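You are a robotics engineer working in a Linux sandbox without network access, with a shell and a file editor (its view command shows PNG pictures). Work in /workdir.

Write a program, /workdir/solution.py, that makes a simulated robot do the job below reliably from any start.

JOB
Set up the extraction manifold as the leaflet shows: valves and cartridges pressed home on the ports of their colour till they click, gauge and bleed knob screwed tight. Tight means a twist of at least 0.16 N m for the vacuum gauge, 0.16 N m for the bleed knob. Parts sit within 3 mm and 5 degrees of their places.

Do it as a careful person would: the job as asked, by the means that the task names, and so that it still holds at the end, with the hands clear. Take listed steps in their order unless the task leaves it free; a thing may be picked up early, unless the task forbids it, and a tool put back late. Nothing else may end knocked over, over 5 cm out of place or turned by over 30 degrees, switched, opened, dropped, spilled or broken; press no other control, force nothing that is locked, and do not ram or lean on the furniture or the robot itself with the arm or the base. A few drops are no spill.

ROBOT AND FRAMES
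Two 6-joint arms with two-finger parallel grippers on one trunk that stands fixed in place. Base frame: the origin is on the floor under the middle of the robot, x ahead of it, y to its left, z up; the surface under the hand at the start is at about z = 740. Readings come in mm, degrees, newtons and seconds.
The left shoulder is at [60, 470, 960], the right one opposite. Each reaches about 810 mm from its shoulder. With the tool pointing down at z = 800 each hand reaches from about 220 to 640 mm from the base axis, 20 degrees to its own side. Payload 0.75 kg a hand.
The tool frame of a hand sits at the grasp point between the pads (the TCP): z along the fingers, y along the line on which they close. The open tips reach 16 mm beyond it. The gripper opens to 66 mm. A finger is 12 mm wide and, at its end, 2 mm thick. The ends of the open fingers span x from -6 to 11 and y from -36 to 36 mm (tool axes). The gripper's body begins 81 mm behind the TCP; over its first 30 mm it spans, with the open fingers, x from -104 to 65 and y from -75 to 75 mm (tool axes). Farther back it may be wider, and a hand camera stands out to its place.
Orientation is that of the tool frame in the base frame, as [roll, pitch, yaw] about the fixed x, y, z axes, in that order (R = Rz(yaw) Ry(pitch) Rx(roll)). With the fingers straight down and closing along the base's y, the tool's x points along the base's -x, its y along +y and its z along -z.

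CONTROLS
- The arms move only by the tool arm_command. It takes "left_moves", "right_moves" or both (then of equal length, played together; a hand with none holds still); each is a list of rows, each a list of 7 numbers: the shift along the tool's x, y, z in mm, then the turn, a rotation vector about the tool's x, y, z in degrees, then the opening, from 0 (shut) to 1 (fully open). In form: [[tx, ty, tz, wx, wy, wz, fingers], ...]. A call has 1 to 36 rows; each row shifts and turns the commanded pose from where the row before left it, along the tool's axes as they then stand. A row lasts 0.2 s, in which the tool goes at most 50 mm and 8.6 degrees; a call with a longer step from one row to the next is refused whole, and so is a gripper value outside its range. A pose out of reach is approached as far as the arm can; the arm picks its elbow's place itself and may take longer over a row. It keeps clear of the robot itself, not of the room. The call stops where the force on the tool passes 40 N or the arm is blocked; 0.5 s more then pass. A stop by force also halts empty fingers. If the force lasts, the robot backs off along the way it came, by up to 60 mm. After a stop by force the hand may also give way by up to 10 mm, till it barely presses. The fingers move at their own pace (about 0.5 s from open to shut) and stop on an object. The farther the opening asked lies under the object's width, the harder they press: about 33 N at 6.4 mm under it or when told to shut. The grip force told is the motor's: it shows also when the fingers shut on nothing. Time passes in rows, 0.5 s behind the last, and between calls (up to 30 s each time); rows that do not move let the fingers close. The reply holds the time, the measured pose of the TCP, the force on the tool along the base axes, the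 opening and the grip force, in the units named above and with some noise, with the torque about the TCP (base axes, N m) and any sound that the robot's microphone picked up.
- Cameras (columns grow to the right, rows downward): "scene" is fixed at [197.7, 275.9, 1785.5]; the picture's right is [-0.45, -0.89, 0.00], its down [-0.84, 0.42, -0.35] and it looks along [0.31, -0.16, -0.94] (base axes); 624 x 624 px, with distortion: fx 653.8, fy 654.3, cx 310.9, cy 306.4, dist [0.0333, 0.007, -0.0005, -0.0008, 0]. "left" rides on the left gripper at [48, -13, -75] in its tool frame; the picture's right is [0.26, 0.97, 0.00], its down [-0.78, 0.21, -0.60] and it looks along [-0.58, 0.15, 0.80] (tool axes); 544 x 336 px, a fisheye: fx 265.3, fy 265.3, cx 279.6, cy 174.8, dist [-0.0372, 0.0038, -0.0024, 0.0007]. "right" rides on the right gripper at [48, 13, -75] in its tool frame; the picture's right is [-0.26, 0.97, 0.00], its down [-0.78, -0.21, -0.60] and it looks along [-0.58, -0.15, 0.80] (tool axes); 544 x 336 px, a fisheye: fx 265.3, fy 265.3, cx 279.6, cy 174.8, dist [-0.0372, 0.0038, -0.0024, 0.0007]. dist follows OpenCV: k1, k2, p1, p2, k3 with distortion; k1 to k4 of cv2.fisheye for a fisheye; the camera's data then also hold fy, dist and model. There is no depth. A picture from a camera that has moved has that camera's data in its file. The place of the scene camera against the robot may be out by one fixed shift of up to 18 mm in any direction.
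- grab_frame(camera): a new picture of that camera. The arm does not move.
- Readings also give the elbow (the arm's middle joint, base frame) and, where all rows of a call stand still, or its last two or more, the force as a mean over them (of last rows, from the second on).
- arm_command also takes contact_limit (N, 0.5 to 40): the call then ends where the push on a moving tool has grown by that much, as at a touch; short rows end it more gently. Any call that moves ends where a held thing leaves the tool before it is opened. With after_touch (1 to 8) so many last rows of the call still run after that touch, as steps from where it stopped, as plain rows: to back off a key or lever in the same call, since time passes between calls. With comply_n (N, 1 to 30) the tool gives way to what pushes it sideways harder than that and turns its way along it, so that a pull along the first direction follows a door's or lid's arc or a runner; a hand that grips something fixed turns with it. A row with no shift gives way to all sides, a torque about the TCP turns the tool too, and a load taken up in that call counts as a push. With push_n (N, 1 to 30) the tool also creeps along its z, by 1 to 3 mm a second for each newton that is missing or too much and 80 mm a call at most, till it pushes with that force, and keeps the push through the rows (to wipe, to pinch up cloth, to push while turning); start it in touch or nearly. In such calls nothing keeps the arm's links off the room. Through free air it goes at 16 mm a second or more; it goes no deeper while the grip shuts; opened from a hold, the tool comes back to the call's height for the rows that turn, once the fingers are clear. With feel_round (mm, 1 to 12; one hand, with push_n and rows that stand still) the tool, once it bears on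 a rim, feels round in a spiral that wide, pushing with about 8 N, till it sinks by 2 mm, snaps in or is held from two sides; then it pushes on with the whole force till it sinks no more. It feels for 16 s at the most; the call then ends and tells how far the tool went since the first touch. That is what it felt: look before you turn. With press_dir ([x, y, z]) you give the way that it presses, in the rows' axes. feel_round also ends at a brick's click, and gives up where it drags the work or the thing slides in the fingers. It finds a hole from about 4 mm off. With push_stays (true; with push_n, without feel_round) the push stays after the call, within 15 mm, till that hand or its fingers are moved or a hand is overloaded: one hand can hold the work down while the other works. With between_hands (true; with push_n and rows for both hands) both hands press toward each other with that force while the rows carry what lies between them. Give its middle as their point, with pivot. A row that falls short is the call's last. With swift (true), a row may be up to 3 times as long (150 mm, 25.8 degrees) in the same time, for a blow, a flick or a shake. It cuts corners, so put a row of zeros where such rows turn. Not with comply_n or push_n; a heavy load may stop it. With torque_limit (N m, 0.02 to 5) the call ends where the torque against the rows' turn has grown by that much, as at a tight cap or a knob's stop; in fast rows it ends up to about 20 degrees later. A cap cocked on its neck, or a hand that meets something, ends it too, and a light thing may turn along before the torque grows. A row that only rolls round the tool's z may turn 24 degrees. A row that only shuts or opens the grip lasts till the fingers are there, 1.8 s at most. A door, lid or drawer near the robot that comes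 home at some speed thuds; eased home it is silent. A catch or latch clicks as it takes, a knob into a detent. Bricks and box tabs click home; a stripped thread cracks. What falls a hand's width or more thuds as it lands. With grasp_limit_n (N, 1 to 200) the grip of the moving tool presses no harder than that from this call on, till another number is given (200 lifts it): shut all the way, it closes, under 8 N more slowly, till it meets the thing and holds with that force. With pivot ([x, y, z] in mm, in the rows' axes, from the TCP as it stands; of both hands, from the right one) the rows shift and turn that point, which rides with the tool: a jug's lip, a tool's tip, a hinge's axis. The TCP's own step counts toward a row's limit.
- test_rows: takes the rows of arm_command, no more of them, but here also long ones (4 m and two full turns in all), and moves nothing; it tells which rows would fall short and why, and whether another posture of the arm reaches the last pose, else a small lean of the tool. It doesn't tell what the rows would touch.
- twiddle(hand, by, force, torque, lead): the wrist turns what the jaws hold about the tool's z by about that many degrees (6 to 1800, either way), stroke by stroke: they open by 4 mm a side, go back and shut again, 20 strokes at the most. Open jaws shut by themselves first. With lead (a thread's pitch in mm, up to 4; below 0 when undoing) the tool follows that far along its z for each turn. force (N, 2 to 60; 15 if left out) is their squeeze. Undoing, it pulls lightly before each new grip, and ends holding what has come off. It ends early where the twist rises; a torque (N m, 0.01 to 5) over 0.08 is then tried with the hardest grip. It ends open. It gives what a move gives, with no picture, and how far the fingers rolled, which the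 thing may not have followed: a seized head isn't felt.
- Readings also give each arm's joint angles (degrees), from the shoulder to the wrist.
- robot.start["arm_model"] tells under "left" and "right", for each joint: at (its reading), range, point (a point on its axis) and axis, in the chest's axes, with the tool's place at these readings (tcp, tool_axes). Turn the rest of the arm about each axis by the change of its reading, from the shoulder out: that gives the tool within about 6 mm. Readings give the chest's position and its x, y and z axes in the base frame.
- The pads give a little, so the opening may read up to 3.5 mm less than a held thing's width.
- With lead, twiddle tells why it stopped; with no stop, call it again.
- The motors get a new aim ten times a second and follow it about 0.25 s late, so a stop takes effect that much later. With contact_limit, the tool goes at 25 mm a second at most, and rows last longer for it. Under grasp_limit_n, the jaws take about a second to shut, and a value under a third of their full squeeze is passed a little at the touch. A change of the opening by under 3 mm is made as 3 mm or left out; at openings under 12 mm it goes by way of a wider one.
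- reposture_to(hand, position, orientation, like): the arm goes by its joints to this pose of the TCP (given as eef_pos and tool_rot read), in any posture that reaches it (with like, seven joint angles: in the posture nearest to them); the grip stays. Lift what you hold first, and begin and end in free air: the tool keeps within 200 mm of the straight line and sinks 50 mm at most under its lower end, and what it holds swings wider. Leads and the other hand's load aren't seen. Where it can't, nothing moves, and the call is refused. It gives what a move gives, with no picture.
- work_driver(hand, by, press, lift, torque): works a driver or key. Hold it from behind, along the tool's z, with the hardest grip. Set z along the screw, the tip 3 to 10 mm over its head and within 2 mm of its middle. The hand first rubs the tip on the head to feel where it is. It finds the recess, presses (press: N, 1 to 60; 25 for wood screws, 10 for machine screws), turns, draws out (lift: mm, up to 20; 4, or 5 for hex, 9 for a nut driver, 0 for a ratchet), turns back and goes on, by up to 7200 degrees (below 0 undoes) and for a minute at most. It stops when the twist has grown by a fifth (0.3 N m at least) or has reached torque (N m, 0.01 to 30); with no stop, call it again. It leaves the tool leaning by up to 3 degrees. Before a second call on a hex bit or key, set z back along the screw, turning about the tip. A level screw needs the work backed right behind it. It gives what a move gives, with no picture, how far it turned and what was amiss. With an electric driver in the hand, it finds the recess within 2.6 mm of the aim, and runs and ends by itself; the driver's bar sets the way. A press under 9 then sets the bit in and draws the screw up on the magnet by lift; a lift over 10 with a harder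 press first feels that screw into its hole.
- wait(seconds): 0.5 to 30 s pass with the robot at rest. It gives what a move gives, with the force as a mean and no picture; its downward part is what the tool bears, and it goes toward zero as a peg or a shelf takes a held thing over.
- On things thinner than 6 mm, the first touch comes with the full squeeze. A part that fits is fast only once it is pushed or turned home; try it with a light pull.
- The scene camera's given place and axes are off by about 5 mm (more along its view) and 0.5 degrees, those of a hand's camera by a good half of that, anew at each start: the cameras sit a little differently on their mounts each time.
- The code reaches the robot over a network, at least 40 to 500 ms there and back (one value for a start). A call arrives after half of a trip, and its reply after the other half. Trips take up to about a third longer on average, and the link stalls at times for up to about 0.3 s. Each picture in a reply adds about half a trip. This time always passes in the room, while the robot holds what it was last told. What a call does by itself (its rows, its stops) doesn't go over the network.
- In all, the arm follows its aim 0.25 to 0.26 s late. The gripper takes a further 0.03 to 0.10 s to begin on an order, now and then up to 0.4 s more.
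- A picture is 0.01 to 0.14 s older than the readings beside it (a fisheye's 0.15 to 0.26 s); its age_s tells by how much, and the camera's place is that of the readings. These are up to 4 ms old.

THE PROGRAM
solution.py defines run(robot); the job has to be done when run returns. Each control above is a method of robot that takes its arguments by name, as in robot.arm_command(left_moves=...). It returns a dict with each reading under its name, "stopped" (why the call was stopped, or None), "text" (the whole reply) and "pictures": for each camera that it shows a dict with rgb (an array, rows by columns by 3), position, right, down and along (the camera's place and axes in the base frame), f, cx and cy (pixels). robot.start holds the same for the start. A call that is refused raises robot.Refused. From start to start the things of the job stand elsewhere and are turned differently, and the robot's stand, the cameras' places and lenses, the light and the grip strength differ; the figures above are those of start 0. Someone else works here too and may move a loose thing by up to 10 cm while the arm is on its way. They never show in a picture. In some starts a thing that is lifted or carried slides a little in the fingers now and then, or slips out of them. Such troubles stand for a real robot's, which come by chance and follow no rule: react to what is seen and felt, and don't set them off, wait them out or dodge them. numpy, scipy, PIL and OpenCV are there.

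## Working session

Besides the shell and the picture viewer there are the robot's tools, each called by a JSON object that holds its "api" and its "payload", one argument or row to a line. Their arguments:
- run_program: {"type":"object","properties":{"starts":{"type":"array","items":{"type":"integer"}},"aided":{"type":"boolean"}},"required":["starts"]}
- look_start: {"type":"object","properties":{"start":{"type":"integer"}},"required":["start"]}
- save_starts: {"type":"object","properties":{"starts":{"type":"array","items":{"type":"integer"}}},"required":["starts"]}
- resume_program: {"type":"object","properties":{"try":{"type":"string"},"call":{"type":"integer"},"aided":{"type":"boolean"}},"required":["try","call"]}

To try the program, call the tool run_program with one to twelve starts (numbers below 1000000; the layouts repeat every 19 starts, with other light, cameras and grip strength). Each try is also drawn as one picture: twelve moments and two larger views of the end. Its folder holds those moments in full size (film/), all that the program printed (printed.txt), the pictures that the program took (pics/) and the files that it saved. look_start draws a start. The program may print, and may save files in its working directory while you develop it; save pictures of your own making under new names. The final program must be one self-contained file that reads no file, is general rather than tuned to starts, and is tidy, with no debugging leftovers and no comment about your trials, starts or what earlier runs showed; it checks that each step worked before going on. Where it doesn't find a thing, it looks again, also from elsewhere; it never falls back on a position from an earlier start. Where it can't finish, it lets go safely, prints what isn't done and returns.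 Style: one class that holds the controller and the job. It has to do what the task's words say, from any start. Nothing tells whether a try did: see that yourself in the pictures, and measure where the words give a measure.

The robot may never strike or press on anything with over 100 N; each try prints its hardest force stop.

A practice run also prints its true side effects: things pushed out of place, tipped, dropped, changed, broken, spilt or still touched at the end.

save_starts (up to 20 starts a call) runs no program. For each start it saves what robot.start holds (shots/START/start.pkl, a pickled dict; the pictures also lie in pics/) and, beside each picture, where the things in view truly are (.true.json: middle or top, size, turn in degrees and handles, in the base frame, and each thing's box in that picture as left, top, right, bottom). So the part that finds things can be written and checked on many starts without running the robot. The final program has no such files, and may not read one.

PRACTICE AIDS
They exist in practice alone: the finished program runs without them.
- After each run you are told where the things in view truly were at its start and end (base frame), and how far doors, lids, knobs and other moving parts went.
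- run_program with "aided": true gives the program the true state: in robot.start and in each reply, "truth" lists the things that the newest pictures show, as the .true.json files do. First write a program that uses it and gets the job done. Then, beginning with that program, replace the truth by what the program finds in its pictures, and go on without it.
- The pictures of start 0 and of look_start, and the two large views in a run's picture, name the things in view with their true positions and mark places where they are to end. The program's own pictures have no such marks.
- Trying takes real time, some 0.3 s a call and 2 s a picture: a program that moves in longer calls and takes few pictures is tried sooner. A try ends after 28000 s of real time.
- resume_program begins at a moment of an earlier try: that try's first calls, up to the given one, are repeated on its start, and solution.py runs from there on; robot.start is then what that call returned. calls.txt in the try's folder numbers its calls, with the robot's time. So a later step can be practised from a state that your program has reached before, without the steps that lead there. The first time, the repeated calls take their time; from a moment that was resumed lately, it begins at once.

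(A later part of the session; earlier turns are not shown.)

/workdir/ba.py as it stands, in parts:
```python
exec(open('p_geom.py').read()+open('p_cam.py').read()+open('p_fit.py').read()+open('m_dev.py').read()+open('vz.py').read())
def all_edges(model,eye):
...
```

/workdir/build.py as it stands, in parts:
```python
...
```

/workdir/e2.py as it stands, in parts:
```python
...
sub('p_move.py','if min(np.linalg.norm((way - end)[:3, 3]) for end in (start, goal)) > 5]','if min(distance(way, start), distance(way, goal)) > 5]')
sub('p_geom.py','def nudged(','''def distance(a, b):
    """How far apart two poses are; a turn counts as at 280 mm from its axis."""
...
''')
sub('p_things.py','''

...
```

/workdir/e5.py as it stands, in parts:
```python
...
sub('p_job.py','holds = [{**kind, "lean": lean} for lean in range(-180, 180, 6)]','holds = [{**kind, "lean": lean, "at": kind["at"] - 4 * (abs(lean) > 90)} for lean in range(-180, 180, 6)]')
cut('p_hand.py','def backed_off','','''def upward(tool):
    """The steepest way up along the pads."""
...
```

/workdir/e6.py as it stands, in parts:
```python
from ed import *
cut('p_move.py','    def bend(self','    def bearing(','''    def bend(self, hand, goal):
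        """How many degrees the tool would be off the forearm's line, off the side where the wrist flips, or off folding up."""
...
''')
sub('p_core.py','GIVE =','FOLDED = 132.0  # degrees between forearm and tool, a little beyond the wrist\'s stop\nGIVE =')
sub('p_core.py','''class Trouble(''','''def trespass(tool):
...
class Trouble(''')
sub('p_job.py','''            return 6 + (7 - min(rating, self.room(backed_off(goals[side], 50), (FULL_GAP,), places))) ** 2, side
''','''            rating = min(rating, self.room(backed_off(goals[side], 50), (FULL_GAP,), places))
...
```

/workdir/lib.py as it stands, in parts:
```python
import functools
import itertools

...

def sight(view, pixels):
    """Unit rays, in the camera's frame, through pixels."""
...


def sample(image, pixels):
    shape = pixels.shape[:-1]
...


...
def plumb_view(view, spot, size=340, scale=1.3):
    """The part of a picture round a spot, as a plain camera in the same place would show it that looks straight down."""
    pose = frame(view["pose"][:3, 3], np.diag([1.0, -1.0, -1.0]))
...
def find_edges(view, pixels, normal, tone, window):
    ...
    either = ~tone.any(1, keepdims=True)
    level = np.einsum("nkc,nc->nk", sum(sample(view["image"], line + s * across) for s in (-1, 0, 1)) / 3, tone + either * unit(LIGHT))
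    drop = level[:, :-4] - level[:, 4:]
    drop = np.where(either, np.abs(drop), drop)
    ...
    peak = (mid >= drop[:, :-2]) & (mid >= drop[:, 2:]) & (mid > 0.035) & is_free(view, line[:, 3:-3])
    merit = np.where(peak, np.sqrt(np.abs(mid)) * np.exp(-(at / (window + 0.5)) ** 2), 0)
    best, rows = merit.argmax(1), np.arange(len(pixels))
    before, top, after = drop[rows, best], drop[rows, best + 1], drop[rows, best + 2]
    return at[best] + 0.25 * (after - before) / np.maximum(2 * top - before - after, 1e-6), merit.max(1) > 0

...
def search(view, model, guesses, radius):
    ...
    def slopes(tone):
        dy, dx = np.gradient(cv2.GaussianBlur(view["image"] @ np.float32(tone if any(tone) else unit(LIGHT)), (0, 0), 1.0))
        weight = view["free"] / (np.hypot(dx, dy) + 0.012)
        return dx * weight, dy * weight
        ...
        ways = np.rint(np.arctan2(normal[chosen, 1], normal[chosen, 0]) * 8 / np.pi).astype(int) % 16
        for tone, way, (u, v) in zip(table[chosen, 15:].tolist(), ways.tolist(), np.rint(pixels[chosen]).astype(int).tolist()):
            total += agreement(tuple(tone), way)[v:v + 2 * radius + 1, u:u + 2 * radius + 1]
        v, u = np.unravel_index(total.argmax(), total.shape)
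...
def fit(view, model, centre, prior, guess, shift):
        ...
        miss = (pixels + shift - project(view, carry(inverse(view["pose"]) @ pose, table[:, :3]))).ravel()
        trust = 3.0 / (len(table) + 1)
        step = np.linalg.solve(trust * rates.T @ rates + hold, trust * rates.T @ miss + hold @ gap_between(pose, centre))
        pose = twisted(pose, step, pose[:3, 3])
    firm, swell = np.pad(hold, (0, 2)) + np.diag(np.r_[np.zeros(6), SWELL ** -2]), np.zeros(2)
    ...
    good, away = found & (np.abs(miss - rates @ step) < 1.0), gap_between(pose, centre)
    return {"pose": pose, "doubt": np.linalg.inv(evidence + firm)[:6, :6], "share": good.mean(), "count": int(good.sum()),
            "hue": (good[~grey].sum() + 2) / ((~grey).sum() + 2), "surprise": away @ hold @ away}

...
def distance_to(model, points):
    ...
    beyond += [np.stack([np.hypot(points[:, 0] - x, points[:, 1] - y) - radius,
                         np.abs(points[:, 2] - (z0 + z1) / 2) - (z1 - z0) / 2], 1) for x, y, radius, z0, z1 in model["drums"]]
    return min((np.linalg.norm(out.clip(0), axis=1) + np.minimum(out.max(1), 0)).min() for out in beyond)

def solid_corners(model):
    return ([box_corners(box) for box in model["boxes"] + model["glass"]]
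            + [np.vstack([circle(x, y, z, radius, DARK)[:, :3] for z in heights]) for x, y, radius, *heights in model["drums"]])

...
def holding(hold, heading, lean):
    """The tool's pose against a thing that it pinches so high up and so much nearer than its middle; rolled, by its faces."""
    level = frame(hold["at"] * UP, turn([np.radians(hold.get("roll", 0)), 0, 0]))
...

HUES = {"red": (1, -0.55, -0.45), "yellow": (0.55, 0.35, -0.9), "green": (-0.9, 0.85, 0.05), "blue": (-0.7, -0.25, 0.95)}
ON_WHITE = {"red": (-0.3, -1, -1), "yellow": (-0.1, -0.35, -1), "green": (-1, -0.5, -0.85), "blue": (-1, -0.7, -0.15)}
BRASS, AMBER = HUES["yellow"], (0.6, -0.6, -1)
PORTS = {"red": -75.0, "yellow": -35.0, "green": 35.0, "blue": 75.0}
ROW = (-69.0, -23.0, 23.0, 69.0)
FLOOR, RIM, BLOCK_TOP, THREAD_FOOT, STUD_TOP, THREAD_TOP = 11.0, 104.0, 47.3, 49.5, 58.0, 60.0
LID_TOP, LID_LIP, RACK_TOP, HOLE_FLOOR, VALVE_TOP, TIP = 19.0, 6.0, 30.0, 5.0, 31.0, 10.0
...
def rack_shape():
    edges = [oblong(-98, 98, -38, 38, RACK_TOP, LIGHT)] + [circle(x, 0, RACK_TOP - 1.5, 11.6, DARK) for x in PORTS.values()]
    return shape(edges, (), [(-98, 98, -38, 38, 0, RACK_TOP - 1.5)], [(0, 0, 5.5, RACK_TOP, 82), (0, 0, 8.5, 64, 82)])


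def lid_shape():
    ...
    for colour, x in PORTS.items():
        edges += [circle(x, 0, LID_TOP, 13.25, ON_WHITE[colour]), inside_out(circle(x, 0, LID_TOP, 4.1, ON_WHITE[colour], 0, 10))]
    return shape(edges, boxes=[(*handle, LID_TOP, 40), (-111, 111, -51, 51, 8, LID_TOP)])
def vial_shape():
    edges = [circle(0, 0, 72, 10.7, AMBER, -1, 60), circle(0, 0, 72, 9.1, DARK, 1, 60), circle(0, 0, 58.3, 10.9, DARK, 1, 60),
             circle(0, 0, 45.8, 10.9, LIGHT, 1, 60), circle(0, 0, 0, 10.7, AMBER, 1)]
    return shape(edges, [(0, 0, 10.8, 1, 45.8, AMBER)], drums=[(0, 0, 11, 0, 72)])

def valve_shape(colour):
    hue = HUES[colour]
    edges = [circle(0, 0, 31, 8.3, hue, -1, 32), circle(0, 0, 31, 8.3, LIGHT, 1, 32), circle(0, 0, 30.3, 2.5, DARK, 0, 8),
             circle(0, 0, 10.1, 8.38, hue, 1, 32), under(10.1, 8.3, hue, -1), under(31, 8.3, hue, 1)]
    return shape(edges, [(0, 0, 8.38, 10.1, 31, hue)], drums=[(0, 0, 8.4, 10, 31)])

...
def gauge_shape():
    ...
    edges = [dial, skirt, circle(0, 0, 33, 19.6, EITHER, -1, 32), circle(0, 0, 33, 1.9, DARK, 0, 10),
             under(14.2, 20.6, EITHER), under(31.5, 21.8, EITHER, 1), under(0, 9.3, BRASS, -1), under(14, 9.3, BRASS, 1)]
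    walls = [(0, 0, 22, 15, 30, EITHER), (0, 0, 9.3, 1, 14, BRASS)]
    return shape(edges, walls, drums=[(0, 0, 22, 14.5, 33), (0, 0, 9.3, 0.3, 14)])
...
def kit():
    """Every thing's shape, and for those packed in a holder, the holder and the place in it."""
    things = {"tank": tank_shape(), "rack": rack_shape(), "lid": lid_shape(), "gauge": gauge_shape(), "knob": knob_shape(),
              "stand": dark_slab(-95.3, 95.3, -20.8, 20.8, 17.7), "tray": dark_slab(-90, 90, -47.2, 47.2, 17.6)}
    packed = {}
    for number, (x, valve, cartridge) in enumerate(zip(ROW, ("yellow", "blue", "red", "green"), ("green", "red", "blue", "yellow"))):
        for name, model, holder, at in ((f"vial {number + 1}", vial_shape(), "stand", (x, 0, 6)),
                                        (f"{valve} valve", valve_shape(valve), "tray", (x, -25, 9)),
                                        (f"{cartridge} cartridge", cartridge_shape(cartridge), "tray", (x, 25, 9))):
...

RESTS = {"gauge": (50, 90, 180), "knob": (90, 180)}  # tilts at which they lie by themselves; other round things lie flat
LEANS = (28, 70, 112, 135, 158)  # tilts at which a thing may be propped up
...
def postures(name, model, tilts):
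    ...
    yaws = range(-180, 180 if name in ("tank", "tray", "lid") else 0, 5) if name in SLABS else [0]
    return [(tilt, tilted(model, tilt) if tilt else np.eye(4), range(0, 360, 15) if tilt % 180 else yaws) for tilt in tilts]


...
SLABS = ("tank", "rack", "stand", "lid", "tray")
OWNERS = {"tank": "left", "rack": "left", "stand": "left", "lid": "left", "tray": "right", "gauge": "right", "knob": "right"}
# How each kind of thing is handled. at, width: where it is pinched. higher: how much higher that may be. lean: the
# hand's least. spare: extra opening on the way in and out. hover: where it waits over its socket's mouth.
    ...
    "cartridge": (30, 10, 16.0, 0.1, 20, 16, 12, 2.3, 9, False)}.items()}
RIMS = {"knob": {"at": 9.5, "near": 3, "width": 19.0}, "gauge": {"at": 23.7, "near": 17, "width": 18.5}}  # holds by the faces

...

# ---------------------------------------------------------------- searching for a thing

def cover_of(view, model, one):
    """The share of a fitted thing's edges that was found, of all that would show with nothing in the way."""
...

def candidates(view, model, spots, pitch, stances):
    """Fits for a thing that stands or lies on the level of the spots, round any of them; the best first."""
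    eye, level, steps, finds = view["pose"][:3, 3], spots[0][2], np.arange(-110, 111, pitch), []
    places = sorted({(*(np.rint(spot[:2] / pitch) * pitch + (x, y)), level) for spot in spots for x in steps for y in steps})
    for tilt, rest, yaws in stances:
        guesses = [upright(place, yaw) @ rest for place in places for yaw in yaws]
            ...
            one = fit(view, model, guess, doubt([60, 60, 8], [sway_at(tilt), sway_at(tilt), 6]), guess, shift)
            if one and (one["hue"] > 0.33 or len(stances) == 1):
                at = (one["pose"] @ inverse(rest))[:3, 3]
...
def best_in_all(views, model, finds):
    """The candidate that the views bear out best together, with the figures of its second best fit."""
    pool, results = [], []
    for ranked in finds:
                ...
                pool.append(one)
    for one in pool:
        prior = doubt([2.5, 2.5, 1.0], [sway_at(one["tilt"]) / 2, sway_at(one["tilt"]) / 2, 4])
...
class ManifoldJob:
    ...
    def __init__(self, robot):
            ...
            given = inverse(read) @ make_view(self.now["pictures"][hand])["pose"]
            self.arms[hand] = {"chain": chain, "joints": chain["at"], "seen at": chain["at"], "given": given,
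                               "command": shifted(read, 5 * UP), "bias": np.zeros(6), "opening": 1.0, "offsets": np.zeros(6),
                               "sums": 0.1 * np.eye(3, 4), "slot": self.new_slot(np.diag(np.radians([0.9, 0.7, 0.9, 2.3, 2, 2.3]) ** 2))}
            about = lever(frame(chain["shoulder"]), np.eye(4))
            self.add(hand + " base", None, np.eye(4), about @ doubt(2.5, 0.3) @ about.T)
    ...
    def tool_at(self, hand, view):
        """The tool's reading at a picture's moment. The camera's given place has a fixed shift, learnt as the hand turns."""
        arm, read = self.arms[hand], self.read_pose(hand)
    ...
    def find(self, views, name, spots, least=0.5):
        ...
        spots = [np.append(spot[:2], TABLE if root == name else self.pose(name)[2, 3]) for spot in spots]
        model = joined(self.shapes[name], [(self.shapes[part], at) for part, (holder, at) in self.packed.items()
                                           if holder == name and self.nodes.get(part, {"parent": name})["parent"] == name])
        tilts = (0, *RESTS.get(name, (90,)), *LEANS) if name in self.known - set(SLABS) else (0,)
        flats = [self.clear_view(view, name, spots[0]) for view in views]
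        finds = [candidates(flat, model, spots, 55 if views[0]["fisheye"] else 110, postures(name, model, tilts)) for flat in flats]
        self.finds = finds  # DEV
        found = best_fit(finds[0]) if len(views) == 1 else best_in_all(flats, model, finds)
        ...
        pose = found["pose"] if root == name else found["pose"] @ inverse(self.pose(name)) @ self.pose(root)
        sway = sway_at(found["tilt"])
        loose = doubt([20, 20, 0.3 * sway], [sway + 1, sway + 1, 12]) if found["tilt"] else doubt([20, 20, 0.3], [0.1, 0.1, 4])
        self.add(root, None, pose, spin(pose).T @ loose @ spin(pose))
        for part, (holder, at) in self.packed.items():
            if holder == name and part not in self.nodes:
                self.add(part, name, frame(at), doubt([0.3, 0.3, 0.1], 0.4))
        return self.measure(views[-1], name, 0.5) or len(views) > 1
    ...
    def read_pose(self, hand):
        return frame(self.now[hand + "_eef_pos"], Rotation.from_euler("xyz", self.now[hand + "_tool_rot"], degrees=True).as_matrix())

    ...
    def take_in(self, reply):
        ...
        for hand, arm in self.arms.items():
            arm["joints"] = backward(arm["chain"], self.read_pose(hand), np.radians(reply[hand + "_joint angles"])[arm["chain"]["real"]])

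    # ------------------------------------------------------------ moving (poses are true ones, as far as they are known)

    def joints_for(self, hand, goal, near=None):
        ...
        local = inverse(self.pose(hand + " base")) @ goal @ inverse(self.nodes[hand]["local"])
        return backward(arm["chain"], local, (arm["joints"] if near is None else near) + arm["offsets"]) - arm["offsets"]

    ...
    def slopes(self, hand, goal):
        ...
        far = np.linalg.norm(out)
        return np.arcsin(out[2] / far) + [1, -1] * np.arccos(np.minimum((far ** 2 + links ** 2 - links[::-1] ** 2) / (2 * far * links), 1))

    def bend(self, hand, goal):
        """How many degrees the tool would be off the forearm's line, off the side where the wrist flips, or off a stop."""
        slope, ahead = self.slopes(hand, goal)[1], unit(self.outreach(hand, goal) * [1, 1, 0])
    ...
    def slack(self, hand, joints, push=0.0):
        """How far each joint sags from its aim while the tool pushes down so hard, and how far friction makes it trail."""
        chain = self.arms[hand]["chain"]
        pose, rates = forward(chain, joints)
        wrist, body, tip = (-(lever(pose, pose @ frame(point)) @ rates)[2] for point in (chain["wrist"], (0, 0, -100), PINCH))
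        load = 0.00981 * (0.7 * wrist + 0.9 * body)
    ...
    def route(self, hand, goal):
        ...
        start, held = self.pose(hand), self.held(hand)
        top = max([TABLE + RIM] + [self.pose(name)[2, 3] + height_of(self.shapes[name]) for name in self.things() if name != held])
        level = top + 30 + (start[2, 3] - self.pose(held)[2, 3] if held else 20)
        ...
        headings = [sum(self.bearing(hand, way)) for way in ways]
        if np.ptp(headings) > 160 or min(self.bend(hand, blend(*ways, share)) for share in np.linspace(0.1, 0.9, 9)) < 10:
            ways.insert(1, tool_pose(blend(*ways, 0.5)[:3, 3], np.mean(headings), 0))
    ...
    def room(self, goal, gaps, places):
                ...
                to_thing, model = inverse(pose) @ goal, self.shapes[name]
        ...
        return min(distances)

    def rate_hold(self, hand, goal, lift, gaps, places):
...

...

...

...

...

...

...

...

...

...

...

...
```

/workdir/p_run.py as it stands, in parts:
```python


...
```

```bash
cd /workdir && mkdir -p bak1 && cp p_*.py bak1/ && cp lib.py lib_049.py && cat > e7.py <<'E'
from ed import *
# geometry, pictures, fit
sub('p_geom.py','import functools\n','''"""Sets up the extraction manifold: rack, vials, bleed knob, gauge, lid, valves and cartridges, in the leaflet's order.

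Things are found by fitting their outlines to pictures. Every fit corrects one joint estimate of arms, cameras and things,
so a held part is measured against its socket in the same picture, and errors of the arm's readings drop out.
Lengths are in mm, forces in N, and angles in degrees unless they are joint angles or parts of a twist.
"""
import functools
''')
sub('p_geom.py','Every fit corrects one joint estimate of arms, cameras and things,\nso a held part is measured against its socket in the same picture, and errors of the arm\'s readings drop out.','Every fit corrects one estimate of arms, cameras and things.\nA held part is measured against its socket in the same picture, so that errors of the arm\'s readings drop out.')
cut('p_cam.py','def sight(','def sample(','')
sub('p_cam.py','"""The part of a picture round a spot, as a plain camera in the same place would show it that looks straight down."""','"""The part of a picture round a spot, as a plain camera in the same place would see it looking straight down."""')
sub('p_fit.py','''    level = np.einsum("nkc,nc->nk", sum(sample(view["image"], line + s * across) for s in (-1, 0, 1)) / 3, tone + either * unit(LIGHT))
''','''    colours = sum(sample(view["image"], line + s * across) for s in (-1, 0, 1)) / 3
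    level = np.einsum("nkc,nc->nk", colours, tone + either * unit(LIGHT))
''')
sub('p_fit.py','''    merit = np.where(peak, np.sqrt(np.abs(mid)) * np.exp(-(at / (window + 0.5)) ** 2), 0)
    best, rows = merit.argmax(1)''','''    strength = np.where(peak, np.sqrt(np.abs(mid)) * np.exp(-(at / (window + 0.5)) ** 2), 0)
    best, rows = strength.argmax(1)''')
sub('p_fit.py','merit.max(1) > 0','strength.max(1) > 0')
sub('p_fit.py','''        dy, dx = np.gradient(cv2.GaussianBlur(view["image"] @ np.float32(tone if any(tone) else unit(LIGHT)), (0, 0), 1.0))
''','''        level = view["image"] @ np.float32(tone if any(tone) else unit(LIGHT))
        dy, dx = np.gradient(cv2.GaussianBlur(level, (0, 0), 1.0))
''')
sub('p_fit.py','''        for tone, way, (u, v) in zip(table[chosen, 15:].tolist(), ways.tolist(), np.rint(pixels[chosen]).astype(int).tolist()):
''','''        places = np.rint(pixels[chosen]).astype(int)
        for tone, way, (u, v) in zip(table[chosen, 15:].tolist(), ways.tolist(), places.tolist()):
''')
sub('p_fit.py','''        trust = 3.0 / (len(table) + 1)
        step = np.linalg.solve(trust * rates.T @ rates + hold, trust * rates.T @ miss + hold @ gap_between(pose, centre))
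''','''        trust, back = 3.0 / (len(table) + 1), gap_between(pose, centre)
        step = np.linalg.solve(trust * rates.T @ rates + hold, trust * rates.T @ miss + hold @ back)
''')
sub('p_fit.py','''    return {"pose": pose, "doubt": np.linalg.inv(evidence + firm)[:6, :6], "share": good.mean(), "count": int(good.sum()),
            "hue": (good[~grey].sum() + 2) / ((~grey).sum() + 2), "surprise": away @ hold @ away}''','''    return {"pose": pose, "doubt": np.linalg.inv(evidence + firm)[:6, :6], "surprise": away @ hold @ away,
            "share": good.mean(), "count": int(good.sum()), "hue": (good[~grey].sum() + 2) / ((~grey).sum() + 2)}''')
# hand
sub('p_hand.py','''                         np.abs(points[:, 2] - (z0 + z1) / 2) - (z1 - z0) / 2], 1) for x, y, radius, z0, z1 in model["drums"]]''','''                         np.abs(points[:, 2] - (z0 + z1) / 2) - (z1 - z0) / 2], 1)
               for x, y, radius, z0, z1 in model["drums"]]''')
sub('p_hand.py','''    return ([box_corners(box) for box in model["boxes"] + model["glass"]]
            + [np.vstack([circle(x, y, z, radius, DARK)[:, :3] for z in heights]) for x, y, radius, *heights in model["drums"]])''','''    drums = [np.vstack([circle(x, y, z, radius, DARK)[:, :3] for z in ends]) for x, y, radius, *ends in model["drums"]]
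    return [box_corners(box) for box in model["boxes"] + model["glass"]] + drums''')
sub('p_hand.py','"""The tool\'s pose against a thing that it pinches so high up and so much nearer than its middle; rolled, by its faces."""','"""The tool\'s pose against a thing that it pinches so high up and so much nearer than its middle."""')
# things
sub('p_things.py','''HUES = {"red": (1, -0.55, -0.45), "yellow": (0.55, 0.35, -0.9), "green": (-0.9, 0.85, 0.05), "blue": (-0.7, -0.25, 0.95)}''','''HUES = {"red": (1, -0.55, -0.45), "yellow": (0.55, 0.35, -0.9),
        "green": (-0.9, 0.85, 0.05), "blue": (-0.7, -0.25, 0.95)}''')
sub('p_things.py','''    edges = [oblong(-98, 98, -38, 38, RACK_TOP, LIGHT)] + [circle(x, 0, RACK_TOP - 1.5, 11.6, DARK) for x in PORTS.values()]
''','''    edges = [oblong(-98, 98, -38, 38, RACK_TOP, LIGHT)]
    edges += [circle(x, 0, RACK_TOP - 1.5, 11.6, DARK) for x in PORTS.values()]
''')
sub('p_things.py','''        edges += [circle(x, 0, LID_TOP, 13.25, ON_WHITE[colour]), inside_out(circle(x, 0, LID_TOP, 4.1, ON_WHITE[colour], 0, 10))]''','''        hue = ON_WHITE[colour]
        edges += [circle(x, 0, LID_TOP, 13.25, hue), inside_out(circle(x, 0, LID_TOP, 4.1, hue, 0, 10))]''')
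sub('p_things.py','''circle(0, 0, 72, 9.1, DARK, 1, 60), circle(0, 0, 58.3, 10.9, DARK, 1, 60),
             circle(0, 0, 45.8, 10.9, LIGHT, 1, 60), circle(0, 0, 0, 10.7, AMBER, 1)]''','''circle(0, 0, 72, 9.1, DARK, 1, 60),
             circle(0, 0, 58.3, 10.9, DARK, 1, 60), circle(0, 0, 45.8, 10.9, LIGHT, 1, 60),
             circle(0, 0, 0, 10.7, AMBER, 1)]''')
sub('p_things.py','''circle(0, 0, 31, 8.3, LIGHT, 1, 32), circle(0, 0, 30.3, 2.5, DARK, 0, 8),
             circle(0, 0, 10.1, 8.38, hue, 1, 32), under(10.1, 8.3, hue, -1), under(31, 8.3, hue, 1)]''','''circle(0, 0, 31, 8.3, LIGHT, 1, 32),
             circle(0, 0, 30.3, 2.5, DARK, 0, 8), circle(0, 0, 10.1, 8.38, hue, 1, 32),
             under(10.1, 8.3, hue, -1), under(31, 8.3, hue, 1)]''')
sub('p_things.py','''under(31.5, 21.8, EITHER, 1), under(0, 9.3, BRASS, -1),''','''under(31.5, 21.8, EITHER, 1),
             under(0, 9.3, BRASS, -1),''')
cut('p_things.py','    things = {"tank"','        for name, model, holder, at in','''    things = {"tank": tank_shape(), "rack": rack_shape(), "lid": lid_shape(), "gauge": gauge_shape(),
              "knob": knob_shape(), "stand": dark_slab(-95.3, 95.3, -20.8, 20.8, 17.7),
              "tray": dark_slab(-90, 90, -47.2, 47.2, 17.6)}
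    packed = {}
    for number, (x, valve, cartridge) in enumerate(zip(ROW, VALVE_ROW, CARTRIDGE_ROW)):
''')
sub('p_things.py','ROW = (-69.0, -23.0, 23.0, 69.0)\n','''ROW = (-69.0, -23.0, 23.0, 69.0)  # the holes along a holder
VALVE_ROW, CARTRIDGE_ROW = ("yellow", "blue", "red", "green"), ("green", "red", "blue", "yellow")
''')
sub('p_things.py','# tilts at which they lie by themselves; other round things lie flat','# tilts at which they lie; other round things lie flat')
sub('p_things.py','''    return [(tilt, tilted(model, tilt) if tilt else np.eye(4), range(0, 360, 15) if tilt % 180 else yaws) for tilt in tilts]''','''    return [(tilt, tilted(model, tilt) if tilt else np.eye(4), range(0, 360, 15) if tilt % 180 else yaws)
            for tilt in tilts]''')
sub('p_things.py','''"lid": "left", "tray": "right",''','''"lid": "left",
          "tray": "right",''')
sub('p_things.py','''RIMS = {"knob": {"at": 9.5, "near": 3, "width": 19.0}, "gauge": {"at": 23.7, "near": 17, "width": 18.5}}  # holds by the faces''','''# Holds on the two faces, for a thing that lies with its side against another.
RIMS = {"knob": {"at": 9.5, "near": 3, "width": 19.0}, "gauge": {"at": 23.7, "near": 17, "width": 18.5}}''')
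sub('p_things.py','''    places = sorted({(*(np.rint(spot[:2] / pitch) * pitch + (x, y)), level) for spot in spots for x in steps for y in steps})''','''    places = sorted({(*(np.rint(spot[:2] / pitch) * pitch + (x, y)), level)
                     for spot in spots for x in steps for y in steps})''')
cut('p_things.py','    pool, results = [], []','    for one in pool:','''    def alike(one, other):
        return one["tilt"] == other["tilt"] and np.abs((one["pose"] - other["pose"])[:3, 2:] * [25, 1]).max() < 5

    pool, results = [], []
    for ranked in finds:
        fresh = len(pool)
        for one in ranked:
            if len(pool) < fresh + 8 and not any(alike(one, other) for other in pool):
                pool.append(one)
''')
sub('p_things.py','def candidates(view, model, spots, pitch, stances):','def candidates(view, model, spots, pitch, rests):')
sub('p_things.py','for tilt, rest, yaws in stances:','for tilt, rest, yaws in rests:')
sub('p_things.py','len(stances) == 1','len(rests) == 1')
# core
cut('p_core.py','            self.arms[hand] = {"chain"','            about = lever(','''            slot = self.new_slot(np.diag(np.radians([0.9, 0.7, 0.9, 2.3, 2, 2.3]) ** 2))
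            self.arms[hand] = {"chain": chain, "joints": chain["at"], "seen at": chain["at"], "offsets": np.zeros(6),
                               "command": shifted(read, 5 * UP), "bias": np.zeros(6), "opening": 1.0,
                               "given": given, "sums": 0.1 * np.eye(3, 4), "slot": slot}
''')
sub('p_core.py','"""The tool\'s reading at a picture\'s moment. The camera\'s given place has a fixed shift, learnt as the hand turns."""','"""The tool\'s reading at a picture\'s moment, freed of a fixed shift that is learnt as the hand turns."""')
sub('p_core.py','''        model = joined(self.shapes[name], [(self.shapes[part], at) for part, (holder, at) in self.packed.items()
                                           if holder == name and self.nodes.get(part, {"parent": name})["parent"] == name])
''','''        contents = {part: at for part, (holder, at) in self.packed.items()
                    if holder == name and (part not in self.nodes or part in self.children(name))}
        model = joined(self.shapes[name], [(self.shapes[part], at) for part, at in contents.items()])
''')
sub('p_core.py','''        flats = [self.clear_view(view, name, spots[0]) for view in views]
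        finds = [candidates(flat, model, spots, 55 if views[0]["fisheye"] else 110, postures(name, model, tilts)) for flat in flats]
''','''        flats, pitch = [self.clear_view(view, name, spots[0]) for view in views], 55 if views[0]["fisheye"] else 110
        finds = [candidates(flat, model, spots, pitch, postures(name, model, tilts)) for flat in flats]
''')
sub('p_core.py','''        sway = sway_at(found["tilt"])
        loose = doubt([20, 20, 0.3 * sway], [sway + 1, sway + 1, 12]) if found["tilt"] else doubt([20, 20, 0.3], [0.1, 0.1, 4])
''','''        sway, loose = sway_at(found["tilt"]), doubt([20, 20, 0.3], [0.1, 0.1, 4])
        if found["tilt"]:
            loose = doubt([20, 20, 0.3 * sway], [sway + 1, sway + 1, 12])
''')
sub('p_core.py','''        for part, (holder, at) in self.packed.items():
            if holder == name and part not in self.nodes:
''','''        for part, at in contents.items():
            if part not in self.nodes:
''')
sub('p_core.py','''        return frame(self.now[hand + "_eef_pos"], Rotation.from_euler("xyz", self.now[hand + "_tool_rot"], degrees=True).as_matrix())''','''        axes = Rotation.from_euler("xyz", self.now[hand + "_tool_rot"], degrees=True).as_matrix()
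        return frame(self.now[hand + "_eef_pos"], axes)''')
sub('p_core.py','''            arm["joints"] = backward(arm["chain"], self.read_pose(hand), np.radians(reply[hand + "_joint angles"])[arm["chain"]["real"]])''','''            joints = np.radians(reply[hand + "_joint angles"])[arm["chain"]["real"]]
            arm["joints"] = backward(arm["chain"], self.read_pose(hand), joints)''')
# move
sub('p_move.py','moving (poses are true ones, as far as they are known)','moving (by true poses, as far as they are known)')
sub('p_move.py','''        return backward(arm["chain"], local, (arm["joints"] if near is None else near) + arm["offsets"]) - arm["offsets"]''','''        near = arm["joints"] if near is None else near
        return backward(arm["chain"], local, near + arm["offsets"]) - arm["offsets"]''')
sub('p_move.py','''        return np.arcsin(out[2] / far) + [1, -1] * np.arccos(np.minimum((far ** 2 + links ** 2 - links[::-1] ** 2) / (2 * far * links), 1))''','''        cosines = (far ** 2 + links ** 2 - links[::-1] ** 2) / (2 * far * links)
        return np.arcsin(out[2] / far) + [1, -1] * np.arccos(np.minimum(cosines, 1))''')
sub('p_move.py','"""How many degrees the tool would be off the forearm\'s line, off the side where the wrist flips, or off a stop."""','"""How many degrees the wrist would be off straight, off the side where it flips, or off a stop."""')
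sub('p_move.py','"""How far each joint sags from its aim while the tool pushes down so hard, and how far friction makes it trail."""','"""How far each joint sags from its aim while the tool pushes down so hard, and how far it trails."""')
sub('p_move.py','''        wrist, body, tip = (-(lever(pose, pose @ frame(point)) @ rates)[2] for point in (chain["wrist"], (0, 0, -100), PINCH))''','''        points = chain["wrist"], (0, 0, -100), PINCH
        wrist, body, tip = (-(lever(pose, pose @ frame(point)) @ rates)[2] for point in points)''')
sub('p_move.py','''        top = max([TABLE + RIM] + [self.pose(name)[2, 3] + height_of(self.shapes[name]) for name in self.things() if name != held])''','''        tops = [self.pose(name)[2, 3] + height_of(self.shapes[name]) for name in self.things() if name != held]
        top = max([TABLE + RIM, *tops])''')
sub('p_move.py','''        if np.ptp(headings) > 160 or min(self.bend(hand, blend(*ways, share)) for share in np.linspace(0.1, 0.9, 9)) < 10:''','''        bend = min(self.bend(hand, blend(*ways, share)) for share in np.linspace(0.1, 0.9, 9))
        if np.ptp(headings) > 160 or bend < 10:''')
# job
sub('p_job.py','''distances += [distance_to(model, carry(to_thing, points)), distance_to(HOUSING''','''distances += [distance_to(model, carry(to_thing, points)),
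                              distance_to(HOUSING''')
sub('p_job.py','''        strain = 0.02 * askew + 0.08 * max(stretch - EASY_REACH, 0) + 0.25 * max(22 - bend, 0) + 1.5 * max(5 - leeway, 0)''','''        strain = np.maximum([askew, stretch - EASY_REACH, 22 - bend, 5 - leeway], 0) @ [0.02, 0.08, 0.25, 1.5]''')
cut('p_job.py','    def plan(self','    def arc(','''    def ways_to_hold(self, hand, name, hold, target, depth):
        """Rated headings from which to take a thing with a hold, and with which to bring it that deep to a target."""
        source, places, lean = self.pose(name), self.places_without(name), hold["lean"]
        gaps = hold["width"], hold["width"] + hold["spare"]
        swing = (-WRING, 0, WRING) if self.is_plugged(name) else (0,)

        @functools.cache
        def taking(heading):
            failed = any(abs(wrap(heading - barred)) < 12 for barred in self.barred.get(name, ()))
            return min(self.rate_hold(hand, source @ holding(hold, heading - yaw_of(source) + more, lean),
                                      0 if more else 20, gaps, places) for more in swing) - 12 * failed

        @functools.cache
        def leaving(heading):
            goal = frame(target[:3, 3]) @ holding(hold, heading, lean)
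            return self.rate_hold(hand, goal, depth + hold["hover"], gaps, places)

        if name == "lid":
            pairs = [(yaw_of(source) + side, yaw_of(target) + side) for side in (90, -90)]
        elif name == "rack":
            pairs = [(heading + wrap(yaw_of(source) - yaw_of(target), 180), heading) for heading in range(-70, 71, 5)]
        else:
            ahead, around = range(-85, 86, 5), range(-180, 180, 5)
            pairs = [(max(around if is_toppled(source) else ahead, key=taking), max(ahead, key=leaving))]
        return [{**hold, "from": first - yaw_of(source), "to": second, "ease": taking(first),
                 "score": taking(first) + leaving(second) - 0.08 * lean - 0.3 * (hold["at"] - kind_of(name)["at"])}
                for first, second in pairs]

    def plan(self, hand, name, mouth, depth):
        """The hold with most room and least lean for taking a thing into a socket; a shallow one if it is cramped."""
        kind, options = kind_of(name), []
        for higher in range(0, kind["higher"] + 1, 5):
            hold = {**kind, "at": kind["at"] + higher, "spare": kind["spare"] - 0.3 * higher,
                    "near": 2.4 * higher * (name == "lid")}
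            for lean in range(kind["lean"], 62, 4):
                options += self.ways_to_hold(hand, name, {**hold, "lean": lean}, shifted(mouth, -depth * UP), depth)
            best = max(options, key=lambda option: option["score"])
            if best["ease"] > 2:
                break
        if best["score"] < -25:
            self.lost.add(self.marks(name)[0])
            raise Trouble(f"the {name} is out of reach")
        return best

''')
sub('p_job.py','''        return self.stretch(hand, goal) < EASY_REACH + 15 and self.bend(hand, goal) > 15 and self.room(goal, (gap,), places) > 2.5''','''        easy = self.stretch(hand, goal) < EASY_REACH + 15 and self.bend(hand, goal) > 15
        return easy and self.room(goal, (gap,), places) > 2.5''')
sub('p_job.py','''REACH + 8), pace=15, opening=hold["width"]''','''REACH + 8), pace=15,
                   opening=hold["width"]''')
cut('p_job.py','    def bare_spots(','        def risk(pose','''    def bare_spots(self, hand, name):
        """A near and a far place on a hand's side of the table, away from the other things; the roomier one first."""
        def room(spot):
            return min(distance_to(self.shapes[other], carry(inverse(pose), [spot])) for other, pose in places.items())

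        places = self.places_without(name)
        halves = [[np.array([x, SIDE[hand] * y, TABLE]) for x in xs for y in range(100, 340, 40)]
                  for xs in ((360, 400, 440), (540, 580, 620))]
        return sorted((max(half, key=room) for half in halves), key=room, reverse=True)

    def plan_rescue(self, hand, name):
        """A hold for a toppled thing and a pose for it on a bare spot: the first of the safest moves that stand it up.

        A thing that can't stand is laid with its top toward the arm."""
        kind, source = kind_of(name), self.pose(name)
        spots, places = self.bare_spots(hand, name), self.places_without(name)
        back = unit(self.arms[hand]["chain"]["shoulder"] - spots[0])
        rests = [tilted(self.shapes[name], tilt) for tilt in RESTS.get(name, (90,))] + [np.eye(4)] * kind["stands"]
        targets = [upright(spot, yaw) @ rest for spot in spots for rest in rests for yaw in range(0, 360, 30)]
        holds = [{**kind, "lean": lean, "at": kind["at"] - 4 * (abs(lean) > 90)} for lean in range(-180, 180, 6)]
        holds += [{**kind, **RIMS[name], "lean": 90, "roll": roll} for roll in (90, -90) if name in RIMS]

''')
sub('p_job.py','''            return 6 + (7 - min(rating, self.room(backed_off(goal, 50), (FULL_GAP,), places))) ** 2 + 2 * trespass(goal)''','''            rating = min(rating, self.room(backed_off(goal, 50), (FULL_GAP,), places))
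            return 6 + (7 - rating) ** 2 + 2 * trespass(goal)''')
sub('p_job.py','''        return {**holds[hold], "from": taking[hold, 1]}, targets[target] @ spun(leaving[hold, target, 1] - taking[hold, 1])''','''        side = taking[hold, 1]
        return {**holds[hold], "from": side}, targets[target] @ spun(leaving[hold, target, 1] - side)''')
sub('p_job.py','''        self.glide(hand, self.drawn_in(hand, shifted(start, -55 * start[:3, 2] if slant else 45 * upward(start))), pace=8)''','''        way = -55 * start[:3, 2] if slant else 45 * upward(start)
        self.glide(hand, self.drawn_in(hand, shifted(start, way)), pace=8)''')
sub('p_job.py','"""Measures a thing that was put down, from other sides too if it is not seen at once. It may have stuck in its fall."""','"""Measures a thing that was put down, from other sides too if need be. It may have stuck in its fall."""')
sub('p_job.py','"""Sets the knob or gauge on its stud and turns it, stroke by stroke, till it stands against the slipping pads."""','"""Sets the knob or gauge on its stud and turns it, stroke by stroke, till the pads slip on it."""')
sub('p_job.py','''            stopped = self.follow(hand, [gap, *back, None, 0, *sweep(last + span, last)], relax=False, grasp_limit_n=squeeze)''','''            steps = [gap, *back, None, 0, *sweep(last + span, last)]
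            stopped = self.follow(hand, steps, relax=False, grasp_limit_n=squeeze)''')
cut('p_job.py','    def plug(self','        for _ in range(2):\n            foot, aside','''    def relay(self, name):
        """The right hand stands a part loosely in the blue socket, where the left one can reach it."""
        base, mouth = socket_of("blue", name)
        self.fetch("right", name, base, mouth, TIP)
        self.holds["right"]["entry"] *= 2 if base == "lid" else 1  # a loose valve would tip out of the port's mouth
        self.set_in("right", base, mouth, ["lid"])
        self.let_go("right", base)
        self.spot("right", name, ["lid"])

    def plug(self, name):
        """Presses a valve or cartridge into the socket of its colour, harder and harder till it clicks."""
        colour = name.split()[0]
        hand = "left" if PORTS[colour] < 0 else "right"
        if hand == "left" and self.held(hand) != name and not self.is_plugged(name):
            self.relay(name)
        base, mouth = socket_of(colour, name)
        self.fetch(hand, name, base, mouth, TIP)
        clicks = self.clicks
        self.set_in(hand, base, mouth, ["lid"])
''')
sub('p_job.py','within=0.8, tries=3)  # the click may leave it leaning','within=0.8, tries=3)')
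sub('p_things.py','''

# ---------------------------------------------------------------- searching for a thing''','''

def socket_of(colour, name):
    """What takes a valve or cartridge at the port of that colour, and where the socket's mouth is on it."""
    return ("lid", np.array([PORTS[colour], 0, LID_TOP])) if "valve" in name else (colour + " valve", VALVE_TOP * UP)


# ---------------------------------------------------------------- searching for a thing''')
sub('p_job.py','"""After trouble: takes the hands clear, looks for what is missing, and for a fresh start puts back what they hold."""','"""Takes the hands clear, looks for what is missing, and for a fresh start puts back what they hold."""')
sub('p_job.py','except (Trouble, self.robot.Refused) as trouble:','except (Trouble, self.robot.Refused, np.linalg.LinAlgError) as trouble:')
E
python3 e7.py && python3 build.py final && python3 lint.py; awk 'length($0)>120 {print NR": "$0}' solution.py; python3 t111.py | head -3
```

```text
unused []
once ['point', 'tcp', 'axis', 'down', 'along', 'position', 'model', 'fy', 'cx', 'cy', 'tone', 'vial', ' valve', 'chest position', 'chest axes', 'scene camera', 'xyz', 'stopped', 'rack into the tank', 'lid onto the tank', 'finding the parts', ' if steps else ']
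long 0
0 
1 gv 24/48/158/40 e6.4 s8.6 -> 24/48/163/40 e6.3 s8.5
2 Traceback (most recent call last):
  File "/workdir/t111.py", line 19, in <module>
    for s,o in p.imap(f,range(19)): print(s,' | '.join(o),flush=True)
                                    ~~~~~^^^^^^^^^^^^^^^^^^^^^^^^^^^^
BrokenPipeError: [Errno 32] Broken pipe
Exception ignored on flushing sys.stdout:
BrokenPipeError: [Errno 32] Broken pipe
```

```bash
cd /workdir && python3 build.py final && cp solution.py final_1.py && python3 -c "import solution"
```

```text
(no output)
```

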